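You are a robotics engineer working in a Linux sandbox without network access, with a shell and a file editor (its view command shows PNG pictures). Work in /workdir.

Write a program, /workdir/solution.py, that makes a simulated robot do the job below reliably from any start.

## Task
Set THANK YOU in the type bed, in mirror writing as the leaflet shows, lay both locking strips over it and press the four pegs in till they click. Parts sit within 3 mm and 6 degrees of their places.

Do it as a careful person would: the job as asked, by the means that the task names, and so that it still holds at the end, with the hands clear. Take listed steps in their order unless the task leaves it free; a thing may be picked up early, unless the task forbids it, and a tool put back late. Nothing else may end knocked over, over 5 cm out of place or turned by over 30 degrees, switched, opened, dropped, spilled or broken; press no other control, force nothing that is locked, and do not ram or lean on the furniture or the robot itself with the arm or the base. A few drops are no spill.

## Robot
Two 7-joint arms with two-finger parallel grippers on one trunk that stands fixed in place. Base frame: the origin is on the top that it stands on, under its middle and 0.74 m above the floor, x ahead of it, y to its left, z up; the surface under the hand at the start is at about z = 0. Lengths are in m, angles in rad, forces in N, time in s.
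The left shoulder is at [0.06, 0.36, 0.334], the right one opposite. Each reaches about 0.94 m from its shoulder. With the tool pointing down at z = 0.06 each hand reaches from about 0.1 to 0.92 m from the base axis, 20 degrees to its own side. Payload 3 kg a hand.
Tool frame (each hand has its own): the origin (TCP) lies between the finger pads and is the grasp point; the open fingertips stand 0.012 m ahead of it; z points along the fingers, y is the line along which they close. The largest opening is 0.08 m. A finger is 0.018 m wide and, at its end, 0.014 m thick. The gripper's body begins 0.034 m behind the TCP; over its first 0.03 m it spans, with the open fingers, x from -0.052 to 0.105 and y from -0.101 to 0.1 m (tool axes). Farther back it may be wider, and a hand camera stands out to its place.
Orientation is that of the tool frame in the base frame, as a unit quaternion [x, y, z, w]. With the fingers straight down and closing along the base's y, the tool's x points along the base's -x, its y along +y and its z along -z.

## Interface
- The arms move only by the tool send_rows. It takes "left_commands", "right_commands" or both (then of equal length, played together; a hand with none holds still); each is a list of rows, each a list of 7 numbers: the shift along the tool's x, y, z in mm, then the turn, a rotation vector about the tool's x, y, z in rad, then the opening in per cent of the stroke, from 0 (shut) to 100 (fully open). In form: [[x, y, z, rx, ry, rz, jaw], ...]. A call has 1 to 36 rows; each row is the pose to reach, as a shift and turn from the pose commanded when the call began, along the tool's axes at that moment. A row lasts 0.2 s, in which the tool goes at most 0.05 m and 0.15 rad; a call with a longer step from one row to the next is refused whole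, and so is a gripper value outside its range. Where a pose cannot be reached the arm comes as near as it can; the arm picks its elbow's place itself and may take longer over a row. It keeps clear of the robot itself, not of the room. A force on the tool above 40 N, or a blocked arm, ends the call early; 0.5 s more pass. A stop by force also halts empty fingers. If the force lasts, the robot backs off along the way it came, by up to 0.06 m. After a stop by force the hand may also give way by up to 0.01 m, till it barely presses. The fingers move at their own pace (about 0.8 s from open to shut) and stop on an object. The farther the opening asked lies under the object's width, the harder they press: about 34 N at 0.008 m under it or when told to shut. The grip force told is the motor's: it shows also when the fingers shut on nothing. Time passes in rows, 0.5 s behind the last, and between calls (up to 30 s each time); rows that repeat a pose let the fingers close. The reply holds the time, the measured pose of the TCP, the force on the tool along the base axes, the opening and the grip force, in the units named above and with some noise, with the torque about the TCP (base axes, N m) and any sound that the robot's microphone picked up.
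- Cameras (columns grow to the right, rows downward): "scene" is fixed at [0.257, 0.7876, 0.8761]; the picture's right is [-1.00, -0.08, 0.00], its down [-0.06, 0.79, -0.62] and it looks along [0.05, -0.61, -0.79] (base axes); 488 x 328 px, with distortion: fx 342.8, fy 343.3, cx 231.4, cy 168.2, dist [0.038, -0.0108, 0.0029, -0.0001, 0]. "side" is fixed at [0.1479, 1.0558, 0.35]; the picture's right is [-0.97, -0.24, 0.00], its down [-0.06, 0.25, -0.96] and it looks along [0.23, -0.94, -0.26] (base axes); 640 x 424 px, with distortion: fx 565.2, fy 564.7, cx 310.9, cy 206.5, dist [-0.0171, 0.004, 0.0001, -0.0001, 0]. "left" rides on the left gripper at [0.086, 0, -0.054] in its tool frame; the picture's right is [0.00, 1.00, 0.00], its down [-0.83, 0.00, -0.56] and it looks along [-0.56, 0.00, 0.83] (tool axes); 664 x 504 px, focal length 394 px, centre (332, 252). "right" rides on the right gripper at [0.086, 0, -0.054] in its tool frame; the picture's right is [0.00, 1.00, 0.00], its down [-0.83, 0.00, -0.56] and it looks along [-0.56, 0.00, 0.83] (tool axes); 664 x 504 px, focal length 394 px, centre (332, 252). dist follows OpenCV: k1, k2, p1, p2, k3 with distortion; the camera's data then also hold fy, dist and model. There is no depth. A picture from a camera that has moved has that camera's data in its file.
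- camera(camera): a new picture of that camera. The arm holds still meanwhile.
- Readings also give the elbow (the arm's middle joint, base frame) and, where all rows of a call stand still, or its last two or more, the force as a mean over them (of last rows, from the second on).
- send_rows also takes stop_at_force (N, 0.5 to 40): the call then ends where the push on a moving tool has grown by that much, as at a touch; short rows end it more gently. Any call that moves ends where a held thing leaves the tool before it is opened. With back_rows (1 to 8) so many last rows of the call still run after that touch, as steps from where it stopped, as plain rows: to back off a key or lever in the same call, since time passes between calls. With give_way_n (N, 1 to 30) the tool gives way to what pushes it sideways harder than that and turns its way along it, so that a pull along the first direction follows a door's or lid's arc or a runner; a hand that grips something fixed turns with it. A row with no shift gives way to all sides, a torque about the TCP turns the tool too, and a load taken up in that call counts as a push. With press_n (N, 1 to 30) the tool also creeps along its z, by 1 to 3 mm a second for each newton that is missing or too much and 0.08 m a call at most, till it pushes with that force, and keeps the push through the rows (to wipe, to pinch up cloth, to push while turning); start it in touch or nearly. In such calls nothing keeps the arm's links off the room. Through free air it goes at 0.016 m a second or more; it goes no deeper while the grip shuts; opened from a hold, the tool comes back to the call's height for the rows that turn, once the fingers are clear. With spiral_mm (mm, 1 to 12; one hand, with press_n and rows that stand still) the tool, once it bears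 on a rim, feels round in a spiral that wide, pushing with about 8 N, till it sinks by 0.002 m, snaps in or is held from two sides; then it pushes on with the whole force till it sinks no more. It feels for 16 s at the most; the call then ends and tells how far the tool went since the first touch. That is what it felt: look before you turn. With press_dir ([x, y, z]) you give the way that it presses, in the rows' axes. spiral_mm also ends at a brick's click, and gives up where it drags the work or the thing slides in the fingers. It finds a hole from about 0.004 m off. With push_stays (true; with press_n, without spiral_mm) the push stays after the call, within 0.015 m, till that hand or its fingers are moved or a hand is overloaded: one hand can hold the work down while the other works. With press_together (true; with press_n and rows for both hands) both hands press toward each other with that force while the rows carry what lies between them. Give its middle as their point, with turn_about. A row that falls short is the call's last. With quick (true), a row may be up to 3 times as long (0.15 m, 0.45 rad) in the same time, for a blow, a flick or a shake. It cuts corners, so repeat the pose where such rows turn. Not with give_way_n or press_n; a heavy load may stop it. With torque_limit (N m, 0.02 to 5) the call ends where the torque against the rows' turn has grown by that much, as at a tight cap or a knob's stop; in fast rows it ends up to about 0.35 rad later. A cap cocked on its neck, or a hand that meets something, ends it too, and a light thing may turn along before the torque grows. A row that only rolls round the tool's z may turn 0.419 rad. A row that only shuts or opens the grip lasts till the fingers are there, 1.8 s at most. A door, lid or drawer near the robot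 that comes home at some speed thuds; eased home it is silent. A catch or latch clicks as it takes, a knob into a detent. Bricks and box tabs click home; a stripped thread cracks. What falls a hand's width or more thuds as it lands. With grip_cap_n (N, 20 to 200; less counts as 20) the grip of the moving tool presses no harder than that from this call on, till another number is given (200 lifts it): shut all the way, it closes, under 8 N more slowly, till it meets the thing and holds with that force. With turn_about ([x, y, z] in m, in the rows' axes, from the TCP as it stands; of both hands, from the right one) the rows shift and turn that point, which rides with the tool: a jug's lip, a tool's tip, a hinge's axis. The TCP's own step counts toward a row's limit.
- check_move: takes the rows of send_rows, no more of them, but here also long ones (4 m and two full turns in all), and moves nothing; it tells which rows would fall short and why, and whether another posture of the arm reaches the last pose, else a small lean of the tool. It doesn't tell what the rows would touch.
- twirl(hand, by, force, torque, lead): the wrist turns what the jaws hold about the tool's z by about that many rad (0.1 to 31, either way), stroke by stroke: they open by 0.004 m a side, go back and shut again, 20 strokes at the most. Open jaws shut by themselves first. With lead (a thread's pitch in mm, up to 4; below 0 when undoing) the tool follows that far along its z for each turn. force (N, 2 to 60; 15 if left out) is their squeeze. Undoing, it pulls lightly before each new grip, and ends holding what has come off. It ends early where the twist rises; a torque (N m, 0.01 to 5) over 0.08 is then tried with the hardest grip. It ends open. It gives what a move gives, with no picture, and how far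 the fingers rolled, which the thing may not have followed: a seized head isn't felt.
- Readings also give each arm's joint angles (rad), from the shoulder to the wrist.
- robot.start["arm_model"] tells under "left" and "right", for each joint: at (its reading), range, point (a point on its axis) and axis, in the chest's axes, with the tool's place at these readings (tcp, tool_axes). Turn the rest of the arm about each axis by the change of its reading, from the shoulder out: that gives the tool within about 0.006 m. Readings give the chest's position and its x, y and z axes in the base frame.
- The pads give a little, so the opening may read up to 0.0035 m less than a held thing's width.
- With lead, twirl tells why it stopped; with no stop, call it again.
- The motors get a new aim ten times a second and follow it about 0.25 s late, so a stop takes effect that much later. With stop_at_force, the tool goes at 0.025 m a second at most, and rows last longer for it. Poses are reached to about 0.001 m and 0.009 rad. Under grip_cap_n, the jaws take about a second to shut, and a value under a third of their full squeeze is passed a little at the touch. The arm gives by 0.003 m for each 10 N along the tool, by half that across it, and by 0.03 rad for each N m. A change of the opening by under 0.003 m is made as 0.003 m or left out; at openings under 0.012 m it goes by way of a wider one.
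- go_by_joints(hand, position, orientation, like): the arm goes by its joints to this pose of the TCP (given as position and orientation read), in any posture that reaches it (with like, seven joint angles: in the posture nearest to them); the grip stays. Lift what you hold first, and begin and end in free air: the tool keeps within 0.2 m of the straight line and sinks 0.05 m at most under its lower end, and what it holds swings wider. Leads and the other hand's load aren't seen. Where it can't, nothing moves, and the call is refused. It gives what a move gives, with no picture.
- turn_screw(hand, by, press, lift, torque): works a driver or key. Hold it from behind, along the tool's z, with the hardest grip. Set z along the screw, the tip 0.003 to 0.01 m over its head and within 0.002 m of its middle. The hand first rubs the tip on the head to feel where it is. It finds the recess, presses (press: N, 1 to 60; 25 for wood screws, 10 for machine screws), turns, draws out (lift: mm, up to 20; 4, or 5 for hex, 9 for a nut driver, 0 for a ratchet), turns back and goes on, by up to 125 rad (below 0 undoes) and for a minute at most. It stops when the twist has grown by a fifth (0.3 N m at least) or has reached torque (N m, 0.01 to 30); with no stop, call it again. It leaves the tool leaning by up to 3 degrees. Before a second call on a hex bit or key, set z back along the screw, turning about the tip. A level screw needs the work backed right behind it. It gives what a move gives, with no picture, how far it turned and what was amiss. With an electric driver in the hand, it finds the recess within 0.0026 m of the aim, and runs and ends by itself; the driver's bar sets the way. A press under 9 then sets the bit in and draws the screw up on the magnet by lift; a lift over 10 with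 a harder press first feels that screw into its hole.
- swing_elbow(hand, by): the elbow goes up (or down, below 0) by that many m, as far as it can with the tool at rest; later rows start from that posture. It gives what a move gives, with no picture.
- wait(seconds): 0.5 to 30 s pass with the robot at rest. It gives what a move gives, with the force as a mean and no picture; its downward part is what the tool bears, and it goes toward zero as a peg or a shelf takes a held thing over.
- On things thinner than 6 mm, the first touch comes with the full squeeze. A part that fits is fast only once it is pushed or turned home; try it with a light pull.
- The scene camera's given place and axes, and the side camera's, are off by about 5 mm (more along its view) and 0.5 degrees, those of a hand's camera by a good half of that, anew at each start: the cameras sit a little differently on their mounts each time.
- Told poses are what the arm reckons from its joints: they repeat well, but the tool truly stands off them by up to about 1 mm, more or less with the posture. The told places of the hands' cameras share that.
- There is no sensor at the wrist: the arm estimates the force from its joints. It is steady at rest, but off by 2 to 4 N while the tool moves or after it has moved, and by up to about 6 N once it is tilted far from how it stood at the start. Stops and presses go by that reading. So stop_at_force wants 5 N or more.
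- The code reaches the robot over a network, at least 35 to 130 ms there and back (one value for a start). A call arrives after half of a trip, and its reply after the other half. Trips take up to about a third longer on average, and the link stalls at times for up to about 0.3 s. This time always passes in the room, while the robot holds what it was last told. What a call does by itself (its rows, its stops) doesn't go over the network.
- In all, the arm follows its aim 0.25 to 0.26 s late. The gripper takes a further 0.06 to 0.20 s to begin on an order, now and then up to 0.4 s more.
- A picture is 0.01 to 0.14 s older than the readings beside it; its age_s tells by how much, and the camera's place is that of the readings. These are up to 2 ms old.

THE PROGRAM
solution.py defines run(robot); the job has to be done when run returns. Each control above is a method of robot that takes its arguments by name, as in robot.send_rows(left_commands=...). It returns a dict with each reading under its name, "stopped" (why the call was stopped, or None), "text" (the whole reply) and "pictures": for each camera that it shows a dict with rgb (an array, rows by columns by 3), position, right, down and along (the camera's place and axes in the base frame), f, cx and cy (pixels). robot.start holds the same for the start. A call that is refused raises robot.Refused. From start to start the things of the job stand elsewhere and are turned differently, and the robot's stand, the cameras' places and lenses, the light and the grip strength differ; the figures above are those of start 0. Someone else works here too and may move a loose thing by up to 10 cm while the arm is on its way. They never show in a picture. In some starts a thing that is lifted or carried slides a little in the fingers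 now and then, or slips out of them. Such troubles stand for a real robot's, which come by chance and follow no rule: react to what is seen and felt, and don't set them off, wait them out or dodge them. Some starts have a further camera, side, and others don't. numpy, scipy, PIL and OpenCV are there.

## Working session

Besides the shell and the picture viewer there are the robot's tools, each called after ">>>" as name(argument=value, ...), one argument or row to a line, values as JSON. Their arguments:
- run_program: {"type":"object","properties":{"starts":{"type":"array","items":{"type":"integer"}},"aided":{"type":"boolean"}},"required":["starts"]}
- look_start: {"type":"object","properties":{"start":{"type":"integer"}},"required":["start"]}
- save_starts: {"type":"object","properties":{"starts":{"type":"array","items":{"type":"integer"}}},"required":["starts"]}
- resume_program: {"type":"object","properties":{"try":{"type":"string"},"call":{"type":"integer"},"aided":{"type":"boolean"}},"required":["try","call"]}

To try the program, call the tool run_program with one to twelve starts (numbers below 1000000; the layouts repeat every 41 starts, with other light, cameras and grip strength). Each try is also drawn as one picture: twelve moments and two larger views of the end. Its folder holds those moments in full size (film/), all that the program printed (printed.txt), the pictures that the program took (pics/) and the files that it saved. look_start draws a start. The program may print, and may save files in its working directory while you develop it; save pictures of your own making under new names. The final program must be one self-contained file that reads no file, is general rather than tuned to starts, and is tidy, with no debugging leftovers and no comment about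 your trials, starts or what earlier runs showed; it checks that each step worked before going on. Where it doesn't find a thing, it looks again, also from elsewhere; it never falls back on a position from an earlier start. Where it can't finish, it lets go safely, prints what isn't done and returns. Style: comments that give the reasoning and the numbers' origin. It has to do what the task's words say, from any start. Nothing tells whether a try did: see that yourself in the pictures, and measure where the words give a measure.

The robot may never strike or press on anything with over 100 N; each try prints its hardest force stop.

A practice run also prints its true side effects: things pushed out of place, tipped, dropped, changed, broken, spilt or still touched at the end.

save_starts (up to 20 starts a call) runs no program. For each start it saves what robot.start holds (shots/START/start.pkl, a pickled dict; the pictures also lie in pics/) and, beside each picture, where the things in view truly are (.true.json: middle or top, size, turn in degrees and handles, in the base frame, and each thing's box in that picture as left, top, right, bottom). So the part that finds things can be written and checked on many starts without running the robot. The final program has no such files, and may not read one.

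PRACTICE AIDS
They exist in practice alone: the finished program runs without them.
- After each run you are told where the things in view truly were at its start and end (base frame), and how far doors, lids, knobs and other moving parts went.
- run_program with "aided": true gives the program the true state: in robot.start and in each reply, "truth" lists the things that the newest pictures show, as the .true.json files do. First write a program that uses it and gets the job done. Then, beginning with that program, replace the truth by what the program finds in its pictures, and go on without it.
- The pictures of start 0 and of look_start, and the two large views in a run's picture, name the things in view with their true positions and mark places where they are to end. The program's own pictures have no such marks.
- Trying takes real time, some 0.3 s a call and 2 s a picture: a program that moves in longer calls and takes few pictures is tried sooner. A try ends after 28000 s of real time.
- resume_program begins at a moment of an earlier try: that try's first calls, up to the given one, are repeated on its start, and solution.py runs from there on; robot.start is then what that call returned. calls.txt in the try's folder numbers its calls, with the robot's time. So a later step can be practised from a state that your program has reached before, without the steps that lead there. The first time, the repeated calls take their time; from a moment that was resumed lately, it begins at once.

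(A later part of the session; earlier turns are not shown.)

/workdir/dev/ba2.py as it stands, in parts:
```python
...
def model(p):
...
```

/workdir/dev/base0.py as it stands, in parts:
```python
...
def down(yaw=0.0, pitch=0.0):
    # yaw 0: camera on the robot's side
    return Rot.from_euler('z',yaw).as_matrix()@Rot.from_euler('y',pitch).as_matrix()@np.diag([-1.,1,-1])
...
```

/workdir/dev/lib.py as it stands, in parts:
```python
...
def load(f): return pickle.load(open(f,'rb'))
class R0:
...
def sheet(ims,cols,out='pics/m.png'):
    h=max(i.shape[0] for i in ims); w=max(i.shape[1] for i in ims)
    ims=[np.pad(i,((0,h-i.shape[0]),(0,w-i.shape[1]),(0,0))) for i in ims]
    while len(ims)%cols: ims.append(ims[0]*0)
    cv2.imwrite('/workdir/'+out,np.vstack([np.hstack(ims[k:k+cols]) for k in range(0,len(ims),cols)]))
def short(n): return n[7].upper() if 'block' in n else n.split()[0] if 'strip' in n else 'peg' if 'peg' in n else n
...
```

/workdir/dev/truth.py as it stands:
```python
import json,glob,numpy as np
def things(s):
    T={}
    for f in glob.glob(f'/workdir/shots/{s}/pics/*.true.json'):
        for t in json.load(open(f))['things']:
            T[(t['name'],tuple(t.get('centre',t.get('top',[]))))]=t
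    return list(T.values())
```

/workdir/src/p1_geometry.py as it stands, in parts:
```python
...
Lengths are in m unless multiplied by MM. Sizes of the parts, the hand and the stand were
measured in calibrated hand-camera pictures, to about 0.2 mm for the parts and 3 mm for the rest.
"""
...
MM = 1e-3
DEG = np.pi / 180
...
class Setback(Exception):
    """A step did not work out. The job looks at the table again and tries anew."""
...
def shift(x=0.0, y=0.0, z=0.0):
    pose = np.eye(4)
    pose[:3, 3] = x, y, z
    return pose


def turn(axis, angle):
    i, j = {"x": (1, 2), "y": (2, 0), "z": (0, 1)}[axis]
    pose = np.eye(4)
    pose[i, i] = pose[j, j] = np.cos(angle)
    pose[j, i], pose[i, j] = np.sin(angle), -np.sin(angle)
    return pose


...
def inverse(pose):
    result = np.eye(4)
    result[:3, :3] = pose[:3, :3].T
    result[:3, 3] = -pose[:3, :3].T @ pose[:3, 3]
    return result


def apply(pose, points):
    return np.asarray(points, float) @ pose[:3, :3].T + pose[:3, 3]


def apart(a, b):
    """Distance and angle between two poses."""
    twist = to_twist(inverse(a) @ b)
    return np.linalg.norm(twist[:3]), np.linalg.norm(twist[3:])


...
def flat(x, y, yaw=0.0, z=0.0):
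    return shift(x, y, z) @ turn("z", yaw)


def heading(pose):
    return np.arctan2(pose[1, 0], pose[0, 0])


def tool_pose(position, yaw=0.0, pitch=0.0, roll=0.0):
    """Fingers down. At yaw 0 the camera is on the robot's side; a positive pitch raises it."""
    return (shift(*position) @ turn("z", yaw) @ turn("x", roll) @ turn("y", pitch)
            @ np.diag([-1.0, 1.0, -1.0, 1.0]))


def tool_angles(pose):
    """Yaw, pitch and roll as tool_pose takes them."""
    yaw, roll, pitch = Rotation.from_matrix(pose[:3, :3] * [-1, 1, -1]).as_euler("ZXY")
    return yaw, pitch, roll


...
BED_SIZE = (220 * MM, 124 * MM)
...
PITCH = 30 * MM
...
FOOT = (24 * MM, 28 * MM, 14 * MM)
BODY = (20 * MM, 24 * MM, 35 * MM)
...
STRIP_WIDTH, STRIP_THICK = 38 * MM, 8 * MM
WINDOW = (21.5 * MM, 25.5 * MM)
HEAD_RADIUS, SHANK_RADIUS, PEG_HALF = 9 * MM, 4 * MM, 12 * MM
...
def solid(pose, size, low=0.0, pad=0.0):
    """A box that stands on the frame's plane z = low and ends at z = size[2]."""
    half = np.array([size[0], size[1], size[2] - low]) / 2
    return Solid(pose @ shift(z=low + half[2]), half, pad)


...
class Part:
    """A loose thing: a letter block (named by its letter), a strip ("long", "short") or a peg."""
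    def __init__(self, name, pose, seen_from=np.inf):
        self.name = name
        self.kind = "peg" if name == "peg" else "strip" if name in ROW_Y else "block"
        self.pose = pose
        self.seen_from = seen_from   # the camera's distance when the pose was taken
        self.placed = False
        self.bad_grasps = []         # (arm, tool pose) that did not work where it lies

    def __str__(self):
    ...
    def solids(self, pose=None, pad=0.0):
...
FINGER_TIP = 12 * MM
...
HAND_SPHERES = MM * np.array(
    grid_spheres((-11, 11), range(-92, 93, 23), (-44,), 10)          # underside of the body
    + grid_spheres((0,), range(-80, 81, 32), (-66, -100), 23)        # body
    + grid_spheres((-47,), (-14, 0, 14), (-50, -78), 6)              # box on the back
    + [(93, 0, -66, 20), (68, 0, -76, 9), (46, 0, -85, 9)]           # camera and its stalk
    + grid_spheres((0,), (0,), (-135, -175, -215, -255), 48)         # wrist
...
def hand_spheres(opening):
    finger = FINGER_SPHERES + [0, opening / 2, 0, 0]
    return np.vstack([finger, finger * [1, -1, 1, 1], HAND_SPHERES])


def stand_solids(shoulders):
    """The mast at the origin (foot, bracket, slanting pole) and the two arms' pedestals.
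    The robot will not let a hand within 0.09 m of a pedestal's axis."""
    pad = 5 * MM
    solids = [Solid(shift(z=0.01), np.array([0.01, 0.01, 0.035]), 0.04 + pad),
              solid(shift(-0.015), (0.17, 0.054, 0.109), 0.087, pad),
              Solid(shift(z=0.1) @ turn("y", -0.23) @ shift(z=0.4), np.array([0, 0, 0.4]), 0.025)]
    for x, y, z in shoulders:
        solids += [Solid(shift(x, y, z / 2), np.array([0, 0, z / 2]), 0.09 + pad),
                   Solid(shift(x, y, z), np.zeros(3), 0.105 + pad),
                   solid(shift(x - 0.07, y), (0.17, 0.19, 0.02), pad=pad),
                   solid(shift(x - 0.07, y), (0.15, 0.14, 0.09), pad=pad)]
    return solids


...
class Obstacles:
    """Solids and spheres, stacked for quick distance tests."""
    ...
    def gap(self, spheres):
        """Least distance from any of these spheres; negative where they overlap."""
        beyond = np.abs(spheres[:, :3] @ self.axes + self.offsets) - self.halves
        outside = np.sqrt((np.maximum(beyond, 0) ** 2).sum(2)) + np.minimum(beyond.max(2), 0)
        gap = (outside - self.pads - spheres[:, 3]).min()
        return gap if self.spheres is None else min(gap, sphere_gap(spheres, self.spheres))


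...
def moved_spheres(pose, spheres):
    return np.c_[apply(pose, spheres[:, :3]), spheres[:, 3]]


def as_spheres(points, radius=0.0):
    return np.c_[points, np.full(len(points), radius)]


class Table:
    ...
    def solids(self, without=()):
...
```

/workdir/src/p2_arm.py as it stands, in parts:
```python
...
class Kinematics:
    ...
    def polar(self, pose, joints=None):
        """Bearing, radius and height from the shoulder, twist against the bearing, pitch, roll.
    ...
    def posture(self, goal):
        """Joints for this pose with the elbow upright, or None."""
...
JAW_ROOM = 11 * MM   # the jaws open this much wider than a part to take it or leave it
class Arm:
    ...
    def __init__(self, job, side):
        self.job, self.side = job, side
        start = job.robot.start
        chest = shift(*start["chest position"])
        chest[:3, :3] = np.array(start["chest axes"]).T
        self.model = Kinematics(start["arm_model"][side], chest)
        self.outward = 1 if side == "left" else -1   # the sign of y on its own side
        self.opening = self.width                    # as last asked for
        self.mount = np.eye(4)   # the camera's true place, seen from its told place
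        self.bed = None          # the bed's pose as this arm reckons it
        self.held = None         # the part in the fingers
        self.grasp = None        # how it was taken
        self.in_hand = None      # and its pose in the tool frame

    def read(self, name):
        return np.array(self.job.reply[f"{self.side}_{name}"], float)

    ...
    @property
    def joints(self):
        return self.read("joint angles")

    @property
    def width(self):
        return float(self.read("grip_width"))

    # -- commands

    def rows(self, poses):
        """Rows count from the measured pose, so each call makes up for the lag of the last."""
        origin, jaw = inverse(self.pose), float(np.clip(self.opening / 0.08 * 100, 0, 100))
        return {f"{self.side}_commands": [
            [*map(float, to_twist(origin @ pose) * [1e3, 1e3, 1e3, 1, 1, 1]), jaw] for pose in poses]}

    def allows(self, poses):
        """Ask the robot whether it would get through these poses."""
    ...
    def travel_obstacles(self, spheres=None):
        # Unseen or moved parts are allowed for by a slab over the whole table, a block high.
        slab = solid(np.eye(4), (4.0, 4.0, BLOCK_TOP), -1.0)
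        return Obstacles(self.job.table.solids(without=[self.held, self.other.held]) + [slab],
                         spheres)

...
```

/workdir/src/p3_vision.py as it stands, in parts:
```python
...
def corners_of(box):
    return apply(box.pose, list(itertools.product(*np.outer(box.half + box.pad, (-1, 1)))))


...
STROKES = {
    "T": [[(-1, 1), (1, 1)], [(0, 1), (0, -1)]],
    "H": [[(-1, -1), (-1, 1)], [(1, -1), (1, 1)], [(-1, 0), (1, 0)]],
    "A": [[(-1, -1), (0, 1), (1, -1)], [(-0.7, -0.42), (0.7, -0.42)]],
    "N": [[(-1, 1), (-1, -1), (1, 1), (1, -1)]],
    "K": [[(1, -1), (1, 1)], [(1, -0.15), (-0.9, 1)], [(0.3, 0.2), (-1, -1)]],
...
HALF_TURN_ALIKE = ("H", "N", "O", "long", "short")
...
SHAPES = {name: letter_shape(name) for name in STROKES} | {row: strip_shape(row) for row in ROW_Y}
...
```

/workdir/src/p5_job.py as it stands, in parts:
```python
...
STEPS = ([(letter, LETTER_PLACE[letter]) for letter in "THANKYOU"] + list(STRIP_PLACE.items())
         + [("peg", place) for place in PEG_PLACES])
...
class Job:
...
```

```bash
cd /workdir && cat > src/p4_plan.py <<'E'


# ---------------------------------------------------------------- choosing grasps

# hold: which end the pads take. "top" and "bottom" come along the part's axis, "upper" and
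# "lower" from the side; those four leave the other end free for the other hand. "skew" takes
# the part any way round, only to get it out of a corner.
# tool: the tool's pose in the part's frame; square: the same without any slant.
Grasp = namedtuple("Grasp", "hold tool square width")

# The TCP's height on the part's axis, and the part's size there. The pads reach 12 mm ahead and
# 9 mm to the side, so each hold stays 1.5 to 4 mm from the next step in the part or the table.
HEAD, SHANK = (2 * HEAD_RADIUS,) * 2, (2 * SHANK_RADIUS,) * 2
HOLDS = {
    "block": {"top": (30 * MM, BODY), "upper": (26 * MM, BODY),
              "bottom": (0, FOOT), "lower": (5 * MM, FOOT)},
    "peg": {"top": (14.5 * MM, HEAD), "upper": (10.5 * MM, HEAD),
            "bottom": (-14.5 * MM, SHANK), "lower": (-11 * MM, SHANK)},
    "strip": {"top": (14 * MM, (None, STRIP_WIDTH))},
}
HOLD_PITCH = {"top": 0, "upper": np.pi / 2, "bottom": np.pi, "lower": -np.pi / 2}
OPPOSITE = {"lower": "top", "bottom": "upper"}
# Pitches of the hand in degrees. At -35 its camera, at 60 its back comes down to the table.
PITCHES = (0, 15, -12, 30, -25, 42, -35, 52, 60)


def slanted(hold, square, width, pitch=0, roll=0):
    """A slanted finger's corner reaches lower, so the hand stays back by as much."""
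    pitch, roll = pitch * DEG, roll * DEG
    back = FINGER_TIP * (np.cos(pitch) - 1) + 9 * MM * abs(np.sin(pitch)) + 0.02 * abs(roll)
    return Grasp(hold, square @ shift(z=-back) @ turn("y", pitch) @ turn("x", roll), square, width)


@cache
def grasps(kind):
    """Square grasps, and slanted ones that keep the hand's body off something tall."""
    slants = [(pitch, 0) for pitch in PITCHES]
    if kind == "strip":
        slants += [(0, roll) for roll in (6, -6, 12, -12)]
    yaws = {"block": range(0, 360, 90), "peg": range(0, 360, 10), "strip": (0, 180)}[kind]
    offsets = (0, -0.03, 0.03, -0.06, 0.06) if kind == "strip" else (0,)
    result = []
    for (hold, (height, size)), yaw, x in itertools.product(HOLDS[kind].items(), yaws, offsets):
        square = tool_pose((x, 0, height), yaw * DEG, HOLD_PITCH[hold])
        if hold in ("upper", "lower"):
            square = square @ shift(z=-5 * MM)   # the fingertips end 2 mm above the table
        result += [slanted(hold, square, size[yaw % 180 == 0], *each)
                   for each in (slants if hold in ("top", "upper") else slants[:1])]
    return result


def skew_grasps(part):
    """Grasps from any side round whatever of the part stands highest."""
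    points = apply(part.pose, part.points())
    top = points[:, 2].max()
    points = points[points[:, 2] > top - 18 * MM]
    for yaw in np.arange(0, 360, 15) * DEG:
        local = points @ turn("z", yaw)[:3, :3]
        middle = turn("z", yaw)[:2, :2] @ (local.min(0) + local.max(0))[:2] / 2
        square = inverse(part.pose) @ tool_pose((*middle, max(top - 7 * MM, 14 * MM)), yaw)
        if np.ptp(local[:, 1]) < 0.06:
            yield from (slanted("skew", square, np.ptp(local[:, 1]), pitch) for pitch in PITCHES)


def lean(tool):
    """The angle by which the fingers are off straight down."""
    return np.arccos(np.clip(-tool[2, 2], -1, 1))


def slant(grasp):
    return np.arccos(np.clip(grasp.tool[:3, 2] @ grasp.square[:3, 2], -1, 1))


def hover(tool, height=0.052):
    """Back along the fingers, and up as far as it takes for them to clear all blocks."""
    return shift(z=height * (1 + tool[2, 2])) @ tool @ shift(z=-height)


def alike(part, place):
    """The poses in which a part counts as being at its place."""
    turns = 12 if part.kind == "peg" else 2 if part.name in HALF_TURN_ALIKE else 1
    return [place @ turn("z", 2 * np.pi * k / turns) for k in range(turns)]


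class Planner:
    """Finds grasps and poses that the arms can reach without touching anything else."""

    def __init__(self, job, part, place):
        self.arms, self.table, self.part, self.place = job.arms, job.table, part, place
        top = solid(np.eye(4), (4.0, 4.0, -MM), -1.0)
        self.obstacles = Obstacles(self.table.solids(without=[part]) + [top])
        self.stand = Obstacles(self.table.stand)

    def fits(self, arm, tool, opening):
        """Whether the arm has 1.5 mm of room at this pose and on the way in."""
        hand = hand_spheres(opening)
        if self.obstacles.gap(moved_spheres(tool, hand)) < 1.5 * MM or arm.has_failed(tool):
            return False
        return all((joints := arm.model.posture(pose)) is not None
                   and arm.gap(self.obstacles, hand, pose, joints) > 1.5 * MM
                   for pose in (tool, hover(tool, 0.02), hover(tool)))

    def strain(self, arm, tool):
        """Lower for the poses that an arm takes with ease."""
        bearing, radius, _, twist, *_ = arm.model.polar(tool)
        return 3 * lean(tool) + 0.1 * abs(twist) + 0.1 * abs(bearing) + abs(radius - 0.45)

    def cramped(self, tool):
        """Close to the stand the robot's own guard may have the last word."""
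        return self.stand.gap(moved_spheres(tool, HAND_SPHERES)) < 0.02

    def setting(self, arm, grasp):
        """The place, turned as suits, that this arm can bring the part to in this grasp."""
        # Across their other side, blocks leave no room for the fingers between them.
        if grasp.hold != "top" or slant(grasp) > 0.01 or grasp.width == BODY[0]:
            return None
        places = alike(self.part, self.place)
        if self.part.kind == "peg":   # the fingers best close across the row
            ease = [abs((place @ grasp.tool)[0, 1]) for place in places]
        else:
            ease = [0] * len(places)
        ranked = sorted(range(len(places)), key=lambda k: ease[k] + 0.1 * self.strain(
            arm, arm.bed @ places[k] @ grasp.tool))
        return next((places[k] for k in ranked
                     if self.fits(arm, arm.bed @ places[k] @ grasp.tool, grasp.width + 7 * MM)), None)

    def leads_on(self, arm, grasp):
        """Whether the part need not be put down again after this grasp."""
        return grasp.hold in OPPOSITE or self.setting(arm, grasp) is not None

    def pickings(self, pose, choices, most_lean=62 * DEG, spare=0.0):
        """(arm, grasp) that can take a part at this pose, the easiest first."""
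        pairs = [(arm, grasp) for grasp in choices for arm in self.arms
                 if lean(pose @ grasp.square) < min(most_lean, 48 * DEG)
                 and lean(pose @ grasp.tool) < most_lean]
        # A strip held off its middle hangs askew.
        pairs.sort(key=lambda pair: self.strain(pair[0], pose @ pair[1].tool)
                   + 5 * abs(pair[1].square[0, 3]) * (self.part.kind == "strip"))
        return ((arm, grasp) for arm, grasp in pairs
                if self.fits(arm, pose @ grasp.tool, grasp.width + JAW_ROOM + spare))

    def picking(self):
        """The best (arm, grasp) for the part where it lies."""
        pose, choices = self.part.pose, grasps(self.part.kind)
        square = [grasp for grasp in choices if slant(grasp) < 0.01]
        onward = (pair for pair in self.pickings(pose, square) if self.leads_on(*pair))
        pair = next(itertools.chain(onward, self.pickings(pose, choices),
                                    self.pickings(pose, skew_grasps(self.part))), None)
        if pair is None:
            raise Setback(f"no hand can get at {self.part}")
        return pair

    def resting(self, arm):
        """A free spot for the held part, from which it can be taken on to its place."""
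        square = arm.grasp.square
        points = apply(tool_pose((0, 0, 0)) @ inverse(square), self.part.points())
        height = -points[:, 2].min()
        # Round the bed, on the robot's side of the leaflet: there is nothing but parts there.
        front = (inverse(self.table.bed) @ self.table.leaflet)[1, 3] - 0.05
        spots = [(self.table.bed @ shift(x, y))[:2, 3] for x in np.arange(-0.39, 0.4, 0.03)
                 for y in np.arange(front, -0.2, -0.03)]
        spots.sort(key=lambda spot: np.linalg.norm(spot - arm.pose[:2, 3]))
        others = Obstacles(self.table.solids(without=[self.part]))
        choices = [grasp for grasp in grasps(self.part.kind) if slant(grasp) < 0.01]
        for clearance in (0.03, 0.015):
            for spot in spots:
                if others.gap(as_spheres([(*spot, 0.01)], 0.009 + clearance)) < 0:
                    continue
                for yaw in heading(self.table.bed) + np.arange(8) * np.pi / 4:
                    pose = tool_pose((*spot, height), yaw) @ inverse(square)
                    tool = pose @ inverse(arm.in_hand)
                    if (others.gap(as_spheres(apply(pose, self.part.points()))) > clearance
                            and not self.cramped(tool) and self.fits(arm, tool, arm.width + 0.02)
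                            and any(not self.cramped(pose @ grasp.tool) and self.leads_on(taker, grasp)
                                    for taker, grasp in self.pickings(pose, choices, 0.1, 0.01))):
                        return pose
        raise Setback(f"there is no free spot for {self.part}")

    def meeting(self, giver):
        """The giver's pose and the taker's grasp for a handover. The hands form a V, back to
        back, which leaves their cameras on the outside."""
        taker, hold = giver.other, OPPOSITE[giver.grasp.hold]
        facing = turn("y", np.pi / 2) @ turn("z", np.pi)
        grasp = min((each for each in grasps(self.part.kind) if each.hold == hold),
                    key=lambda each: apart(giver.in_hand @ each.tool, facing)[1] + slant(each))
        bed = Obstacles([solid(self.table.bed, (*BED_SIZE, 1.0))])
        places = [(x, y, z, yaw) for z in (0.11, 0.17, 0.24) for yaw in (0, -20, 20, -40)
                  for x in (0.42, 0.38, 0.34, 0.46, 0.3, 0.26) for y in (0, -0.07, 0.07, 0.14)]
        # A part that falls here should not fall into the bed.
        places.sort(key=lambda place: bed.gap(as_spheres([place[:3]])) < 0.03)
        hand, obstacles = hand_spheres(0.04), giver.travel_obstacles()
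        for *place, yaw in places:
            giving = tool_pose(place, (yaw - 90 * giver.outward) * DEG, -45 * DEG)
            taking = giving @ giver.in_hand @ grasp.tool
            stands = [(arm, tool @ shift(z=-back)) for back in (0, 0.07)
                      for arm, tool in ((giver, giving), (taker, taking))]
            if all(not arm.has_failed(pose) and (joints := arm.model.posture(pose)) is not None
                   and arm.gap(obstacles, hand, pose, joints) > 15 * MM for arm, pose in stands):
                return giving, grasp
        raise Setback("there is no room for the hands to meet")
E
python - <<'E'
p='/workdir/src/p2_arm.py'; s=open(p).read()
s=s.replace('''        self.in_hand = None      # and its pose in the tool frame
''','''        self.in_hand = None      # and its pose in the tool frame
        self.failed = []         # tool poses that did not work in the present step
''')
s=s.replace('''    # -- commands
''','''    def has_failed(self, tool):
        return any(np.linalg.norm(tool[:3, 3] - pose[:3, 3]) < 0.01 and apart(tool, pose)[1] < 0.1
                   for pose in self.failed)

    # -- commands
''')
open(p,'w').write(s)
p='/workdir/src/p1_geometry.py'; s=open(p).read()
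s=s.replace('''        self.bad_grasps = []         # (arm, tool pose) that did not work where it lies
''','')
s=s.replace('''    The robot will not let a hand within 0.09 m of a pedestal's axis."""''','''    The robot will not let a hand within 0.1 m of a pedestal's axis."""''')
s=s.replace("np.array([0, 0, z / 2]), 0.09 + pad),","np.array([0, 0, z / 2]), 0.097 + pad),")
open(p,'w').write(s)
E
cat > dev/feas.py <<'E'
exec(open('dev/lib.py').read()); exec(open('dev/truth.py').read())
B=load('dev/beds.pkl')
B[0]=(flat(0.26,0.15,-np.pi/2),B[0][1])
def setup(s,flip=0):
    job=Job(R0(s)); T=job.table; T.bed,T.leaflet=B[s]
    for a in job.arms: a.bed=T.bed
    for t in things(s):
        n=short(t['name'])
        if n not in SHAPES: continue
        x,y,_=t['centre']; yaw=t['yaw']*DEG
        T.parts.append(Part(n,flat(x,y,yaw+flip*np.pi,0.009)@turn('y',np.pi/2) if n=='peg' else flat(x,y,yaw),0.3))
    return job
class FakeArm(Arm):
    pose=property(lambda s:s.at); width=property(lambda s:s.grasp.width)
def play(s,flip=0):
    job=setup(s,flip); T=job.table; out=[]
    for a in job.arms: a.__class__=FakeArm
    for name,place in STEPS:
        loose=[p for p in T.parts if p.name==name and not p.placed]
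        if not loose: out.append(name+':none'); continue
        part=loose[0]; txt=name[:2]+':'
        try:
            for _ in range(3):
                pl=Planner(job,part,place); arm,g=pl.picking(); tool=part.pose@g.tool
                arm.at=tool; arm.held=part; arm.grasp=g; arm.in_hand=inverse(g.tool)
                txt+=arm.side[0]+{'top':'','skew':'SKEW'}.get(g.hold,g.hold[0].upper())+(f'{tool_angles(tool)[1]/DEG:+.0f}' if abs(tool_angles(tool)[1])>.02 else '')+(f'r{tool_angles(tool)[2]/DEG:+.0f}' if abs(tool_angles(tool)[2])>.02 else '')+'*'*int(pl.cramped(tool))
                if g.hold in OPPOSITE:
                    giving,g=pl.meeting(arm); arm.held=None; arm=arm.other; arm.held=part; arm.grasp=g; arm.in_hand=inverse(g.tool); arm.at=giving; txt+='>'
                if pl.setting(arm,g) is not None: break
                part.pose=pl.resting(arm); arm.held=None; txt+='~'
            else: raise Setback('loop')
        except Setback as e: txt+=f' !!!{e}!!!'
        for a in job.arms: a.held=None
        part.pose=T.bed@place; part.placed=True
        if len(txt)>len(name[:2])+2 and txt[3:] not in('lL>','rL>'): out.append(txt)
    return out
if __name__=='__main__':
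  for s in map(int,sys.argv[2:]) if len(sys.argv)>2 else range(41):
    t=time.time(); print(s,' '.join(play(s,int(sys.argv[1]))),f'{time.time()-t:.0f}s',flush=True)
E
python dev/feas.py 0
```

```text
0 Y:l~r O:l+52*~r U:r+30*~r pe:lSKEW~lL> pe:lSKEW-12*~lL> 3s
1 H:r* A:l~l K:l-35~r U:l~r pe:lSKEW~lL> pe:lL*> 6s
2 A:r-25*~r K:l~l Y:l~l U:l~l pe:rU~rL> 2s
3 T:r~r A:r* N:l~r K:r-12~r Y:r-12*~r O:l+15~r pe:rL>~r pe:rSKEW~rL> pe:lSKEW~lL> 5s
4 H:r~r K:l+42*~r O:r~r U:l*~r sh: !!!no hand can get at the short strip!!! pe:rL>~r pe:lU-25~lL> 3s
5 A:r-12~r Y:r~r O:l~l U:l-12*~r* pe:lU-12~rL> pe:rSKEW~rL>~r 2s
6 N:r~r lo:l-12~l pe:rU~rL> 1s
7 U:l~l lo: !!!no hand can get at the long strip!!! sh: !!!no hand can get at the short strip!!! 1s
8 pe:lU*~rL> pe:lU~lL> 1s
9 N:r* Y:r~r U:l~l pe:lL*> 1s
10 T:r*~r N:l~r pe:rL>~r pe:rSKEW+52*~lL> 5s
11 T:r*~r pe:rSKEW~rL> pe:lU~lL> 1s
12 K:r-12~r Y:r~l U:r* lo: !!!no hand can get at the long strip!!! pe:rL>~r 1s
13 T:r* K:l-12~l O:r* U:r~r sh:l-12~l pe:rU+15~rL> 1s
14 K:r*~r pe:lU~lL> pe:lU~lL> pe:rSKEW+15~rL> 1s
15 T:r~r K:l~l O:l-35~r U:l*~l pe:rSKEW~rL> pe:lSKEW~lL> pe:rU+15*~rL>~r pe:rU-12~rL> 3s
16 T:l~l A:r-35*~r O:l~l pe:lU-25*~lL> pe:rL>~r pe:rSKEW~lL> 2s
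17 A:l+15~r K:r-12~r Y:r+30~r pe:rU+30~rL> pe:lU*~lL> 1s
18 A:l~l O:l+60*~r pe:rL>~r 2s
19 H:l+15*~l* O:l~r U:r-25*~r lo:l+30~r pe:rSKEW~rL> pe:lSKEW~rL> pe:rU-25*~lL> pe:lU+42~lL> 2s
20 H:r-12~r Y:l~l U:r* sh: !!!no hand can get at the short strip!!! pe:lSKEW~lL> pe:lU~rL>~r pe:rU~rL> 2s
21 T:r~r A:l+42*~r N:l* K:r-12~r O:r~r U:r-12~r sh:r+15~l pe:rSKEW~rL> pe:rU-12~rL> pe:rU-12~lL> pe:lSKEW-25*~lL> 3s
22 T:l~l K:l+42*~r O:l+42*~r pe:rL>~r pe: !!!no hand can get at a peg!!! 4s
23 T:r* N:l*~l* K:l~l pe:lU~rL> pe:rU+52~rL>~r 2s
24 H:r* U:l~r pe: !!!no hand can get at a peg!!! 2s
25 T:r~r O:l~l U:r~l 1s
26 H:l~r O:r* pe:lSKEW-25~lL> pe:rU~rL> pe:rU~rL> 1s
27 K:l+15~r U:r*~l pe:lU~rL> 1s
28 A:r-12*~r pe:rSKEW~rL> pe:rSKEW~lL> pe:rU~rL> 1s
29 Y:l* 1s
30 T:l+42*~l N:r~r Y:r~r 2s
31 K:l* pe:rU-12~rL> 1s
32 K:l~r pe:rU+42~lL> 1s
33 U:l-12*~l pe:lU*~lL> pe:rU~rL> 1s
34 H:r+15~l A:l~l K:r~r O:none pe:rSKEW~lL> 1s
35 H:l-25*~l* Y:r+15~r O:r-25*~r pe:lU+15*~lL> pe:rSKEW~rL>~r pe:lSKEW~rL> 2s
36 A:r* N:l~r K:l-35~r Y:l*~r 5s
37 N:r~r U:l* pe:lU~rL> 1s
38 T:l~l H:r+42*~l A:r* K:r-12*~l U:rSKEW+60*~l pe:lU~rL> pe:rSKEW~rL> pe:lU~lL> 2s
Still running in the background as job /tmp/bash_jobs.1000/2611b476ab25 (pid 3820).
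```

```bash
kill -- -$(cat /tmp/bash_jobs.1000/2611b476ab25/pid); cd /workdir && python - <<'E'
p='/workdir/src/p4_plan.py'; s=open(p).read()
s=s.replace('''        if hold in ("upper", "lower"):
            square = square @ shift(z=-5 * MM)   # the fingertips end 2 mm above the table
        result += [slanted(hold, square, size[yaw % 180 == 0], *each)
                   for each in (slants if hold in ("top", "upper") else slants[:1])]
    return result
''','''        width = size[yaw % 180 == 0]
        if hold in ("upper", "lower"):
            square = square @ shift(z=-5 * MM)   # the fingertips end 2 mm above the table
        result += [slanted(hold, square, width, pitch)
                   for pitch in (PITCHES if hold in ("top", "upper") else [0])]
        if (kind, hold) == ("peg", "lower"):     # so shallow that the hand clears set letters
            result.append(slanted(hold, square @ shift(z=-3.6 * MM), width))
    if kind == "strip":   # by a bar between two windows, with the hand along the strip
        result += [slanted("skew", tool_pose((x, 0, 14 * MM), yaw * DEG), PITCH - WINDOW[0])
                   for x in (-PITCH / 2, PITCH / 2) for yaw in (-90, 90)]
    return result
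''')
s=s.replace('''    slants = [(pitch, 0) for pitch in PITCHES]
    if kind == "strip":
        slants += [(0, roll) for roll in (6, -6, 12, -12)]
''','')
s=s.replace('''def slanted(hold, square, width, pitch=0, roll=0):
    """A slanted finger's corner reaches lower, so the hand stays back by as much."""
    pitch, roll = pitch * DEG, roll * DEG
    back = FINGER_TIP * (np.cos(pitch) - 1) + 9 * MM * abs(np.sin(pitch)) + 0.02 * abs(roll)
    return Grasp(hold, square @ shift(z=-back) @ turn("y", pitch) @ turn("x", roll), square, width)
''','''def slanted(hold, square, width, pitch=0):
    """A slanted finger's corner reaches lower, so the hand stays back by as much."""
    back = FINGER_TIP * (np.cos(pitch * DEG) - 1) + 9 * MM * abs(np.sin(pitch * DEG))
    return Grasp(hold, square @ shift(z=-back) @ turn("y", pitch * DEG), square, width)
''')
open(p,'w').write(s)
E
cat > dev/plot.py <<'E'
exec(open('dev/feas.py').read().split("if __name__")[0])
def plot(job,txt=''):
    T=job.table; im=np.full((420,520,3),255,np.uint8)
    px=lambda p:np.c_[260-p[:,1]*400,340-p[:,0]*400].astype(np.int32)
    for b in T.solids():
        c=corners_of(b)
        if np.ptp(c[:,0])>1 or np.ptp(c[:,1])>1: continue
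        if b.pad>0.03: cv2.circle(im,tuple(px(b.pose[None,:3,3])[0]),int(b.pad*400),(0,0,0)); continue
        cv2.polylines(im,[cv2.convexHull(px(c))],True,(120,120,120))
    for p in T.parts:
        if p.name in STROKES: cv2.putText(im,p.name,tuple(px(p.pose[None,:3,3])[0]+[5,-5]),0,0.4,(0,0,255))
    cv2.putText(im,txt,(5,15),0,0.6,(0,0,0)); return im
if __name__=='__main__': sheet([plot(setup(int(s)),s) for s in sys.argv[1:]],3)
E
timeout 300 python dev/feas.py 0 $(seq 0 38) 40; python dev/plot.py 22 24 39 4 7 38
```

```text
0 Y:l~r O:l+52*~r U:r+30*~r pe:lSKEW~rL> pe:lSKEW-12*~lL> 4s
1 H:r* A:l~l K:l-35~r U:l~r pe:lSKEW~lL> pe:lL*> 7s
2 A:r-25*~r K:l~l Y:l~l U:l~l pe:rLr-10> 2s
3 T:r~r A:r* N:l~r K:r-12~r Y:r-12*~r O:l+15~r pe:rL>~r pe:rSKEW~rL> pe:lSKEW~lL> 5s
4 H:r~r K:l+42*~r O:r~r U:l*~r sh:lSKEW~r pe:rL>~r 4s
5 A:r-12~r Y:r~r O:l~l U:l-12*~r* pe:lU-12~rL> pe:rSKEW~rL>~r 2s
6 N:r~r lo:lSKEW~l pe:rU~rL> 1s
7 U:l~l lo: !!!no hand can get at the long strip!!! sh:lSKEW~l 1s
8 pe:lU*~rL> pe:lLr+10> 1s
9 N:r* Y:r~r U:l~l pe:lL*> 1s
10 T:r*~r N:l~r pe:rL>~r pe:rSKEW+52*~lL*> 5s
11 T:r*~r pe:rSKEW~rL> pe:lLr-10*> 1s
12 K:r-12~r Y:r~l U:r* lo:lSKEW~l pe:rL>~r 2s
13 T:r* K:l-12~l O:r* U:r~r sh:rSKEW~l pe:rLr+10> 1s
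14 K:r*~r pe:lU~lL> pe:lU~lL> pe:rSKEW+15~rL> 2s
15 T:r~r K:l~l O:l-35~r U:l*~l pe:rSKEW~rL> pe:rLr-10> pe:rLr+10*>~r pe:lLr+10> 3s
16 T:l~l A:r-35*~r O:l~l pe:lU-25*~lL> pe:rL>~r pe:rSKEW~lL> 2s
17 A:l+15~r K:r-12~r Y:r+30~r pe:lU*~lL> 1s
18 A:l~l O:l+60*~r pe:rL>~r 2s
19 H:l+15*~l* O:l~r U:r-25*~r lo:l+30~r pe:rSKEW~rL> pe:rU-25*~lL> pe:lLr-10> 2s
20 H:r-12~r Y:l~l U:r* sh:lSKEW~r pe:lU~rL>~r pe:rU~rL> 2s
21 T:r~r A:l+42*~r N:l* K:r-12~r O:r~r U:r-12~r sh:lSKEW~l pe:rSKEW~rL> pe:rU-12~lL> pe:lSKEW-25*~lL> 3s
22 T:l~l K:l+42*~r O:l+42*~r pe:rL>~r pe: !!!no hand can get at a peg!!! 4s
23 T:r* N:l*~l* K:l~l pe:rLr-10> 1s
24 H:r* U:l~r pe: !!!no hand can get at a peg!!! 2s
25 T:r~r O:l~l U:r~l 1s
26 H:l~r O:r* pe:lSKEW-25~lL> pe:lLr+10> 1s
27 K:l+15~r U:r*~l pe:lLr+10> 1s
28 A:r-12*~r pe:rSKEW~rL> pe:rLr+10> pe:rLr-10> 1s
29 Y:l* 1s
30 T:l+42*~l N:r~r Y:r~r 2s
31 K:l* pe:rU-12~rL> 1s
32 K:l~r pe:rU+42~lL> 2s
33 U:l-12*~l pe:lLr-10*> pe:rU~rL> 1s
34 H:r+15~l A:l~l K:r~r O:none pe:rSKEW~lL> 2s
35 H:l-25*~l* Y:r+15~r O:r-25*~r pe:lLr+10> pe:rLr-10> 2s
36 A:r* N:l~r K:l-35~r Y:l*~r 5s
37 N:r~r U:l* pe:rLr+10> 1s
38 T:l~l H:r+42*~l A:r* K:r-12*~l U:rSKEW+60*~l pe:lLr+10> pe:rLr+10> 2s
40 H:r+60*~l K:r* Y:r~l O:r-12~r* pe:lSKEW*~lL> pe:rSKEW~rL> 2s
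```

View /workdir/pics/m.png

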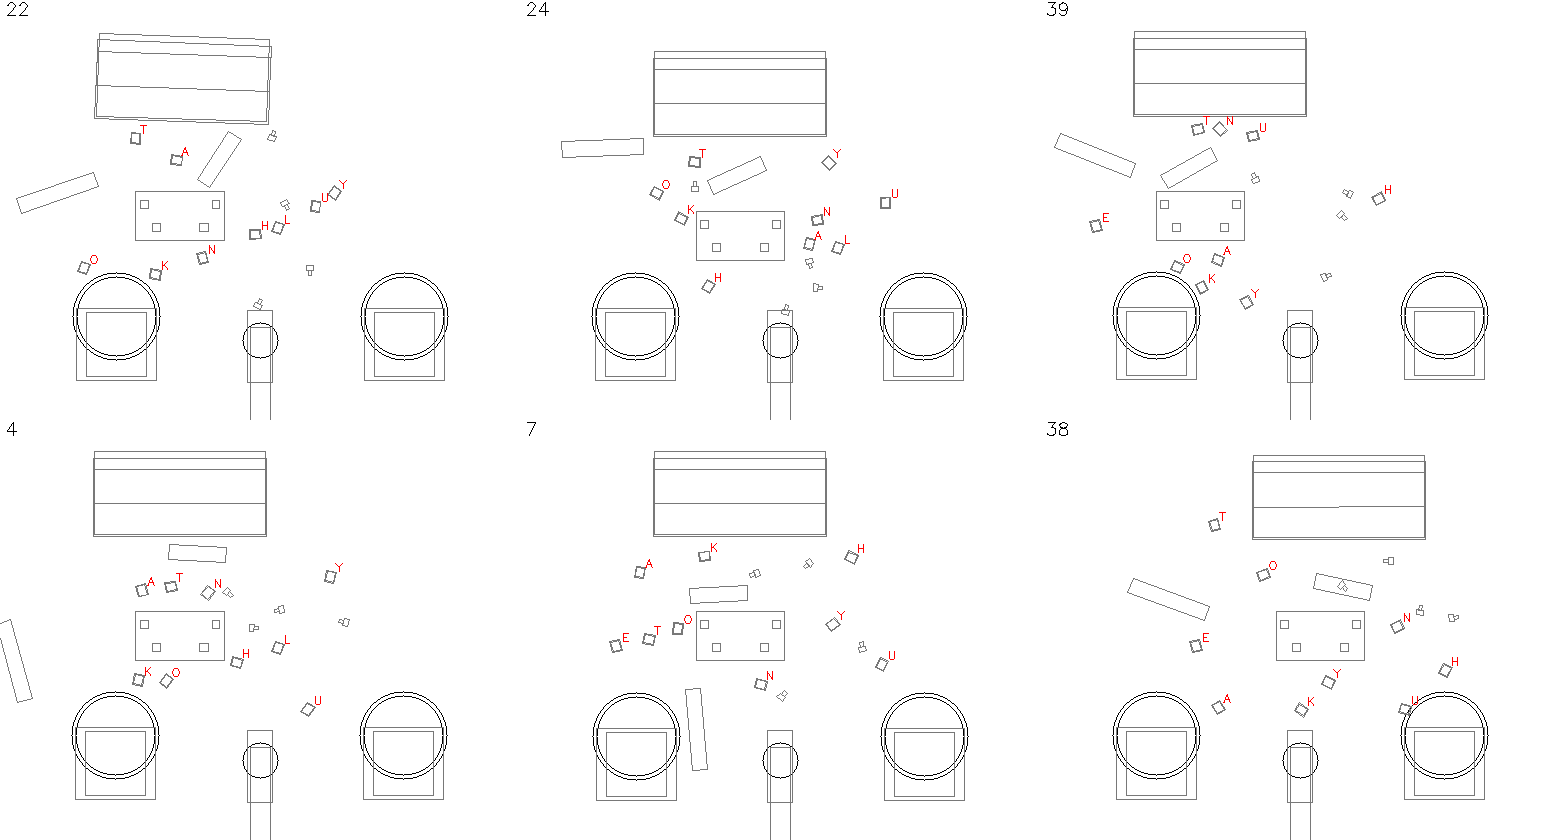

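```bash
cd /workdir && python - <<'E'
exec(open('dev/lib.py').read()); exec(open('dev/truth.py').read())
for s in (38,22,24,7):
    for t in things(s):
        if 'peg' in t['name'] or 'strip' in t['name']: print(s,t['name'],t['centre'],t['yaw'],t['tilt'])
ims=[]
for s,c,pt in ((38,'scene',(0.435,-0.1,0)),(38,'right',(0.435,-0.1,0)),(22,'scene',(0.08,0,0)),(24,'scene',(0.07,0,0)),(22,'side',(0.08,0,0)),(24,'side',(0.07,0,0))):
    P=R0(s).start['pictures'].get(c)
    if P is None: continue
    R=np.array([P['right'],P['down'],P['along']]); l=R@(np.array(pt)-P['position']); u=P['f']*l[:2]/l[2]+[P['cx'],P['cy']]
    r=0.15*P['f']/l[2]; sc=200/r
    im=cv2.warpAffine(np.ascontiguousarray(P['rgb'][...,::-1]),np.array([[sc,0,-(u[0]-r)*sc],[0,sc,-(u[1]-r)*sc]]),(400,400),flags=cv2.INTER_CUBIC)
    cv2.putText(im,f'{s} {c}',(5,15),0,0.6,(0,0,255)); ims.append(im)
sheet(ims,3)
E
```

```text
38 long locking strip [0.401, 0.328, 0.004] 70.0 0
38 short locking strip [0.433, -0.107, 0.004] -102.0 0
38 locking peg [0.374, -0.301, 0.009] 171.0 90
38 locking peg [0.433, -0.108, 0.014] 47.0 155
38 locking peg [0.497, -0.221, 0.009] -90.0 90
38 locking peg [0.356, -0.385, 0.009] 99.0 90
22 long locking strip [0.368, 0.506, 0.004] 109.0 0
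22 short locking strip [0.451, 0.102, 0.004] 147.0 0
22 locking peg [0.511, -0.032, 0.009] 163.0 90
22 locking peg [0.09, 0.003, 0.009] 156.0 90
22 locking peg [0.174, -0.125, 0.009] 2.0 90
22 locking peg [0.337, -0.065, 0.009] 28.0 90
24 long locking strip [0.48, 0.443, 0.004] -88.0 0
24 short locking strip [0.411, 0.108, 0.004] 114.0 0
24 locking peg [0.075, -0.015, 0.009] 167.0 90
24 locking peg [0.384, 0.212, 0.009] 179.0 90
24 locking peg [0.191, -0.075, 0.009] 13.0 90
24 locking peg [0.131, -0.095, 0.009] 88.0 90
7 long locking strip [0.076, 0.209, 0.004] 5.0 0
7 short locking strip [0.413, 0.153, 0.004] 93.0 0
7 locking peg [0.161, -0.007, 0.009] 139.0 90
7 locking peg [0.489, -0.07, 0.009] -49.0 90
7 locking peg [0.465, 0.063, 0.009] -72.0 90
7 locking peg [0.283, -0.206, 0.009] -169.0 90
```

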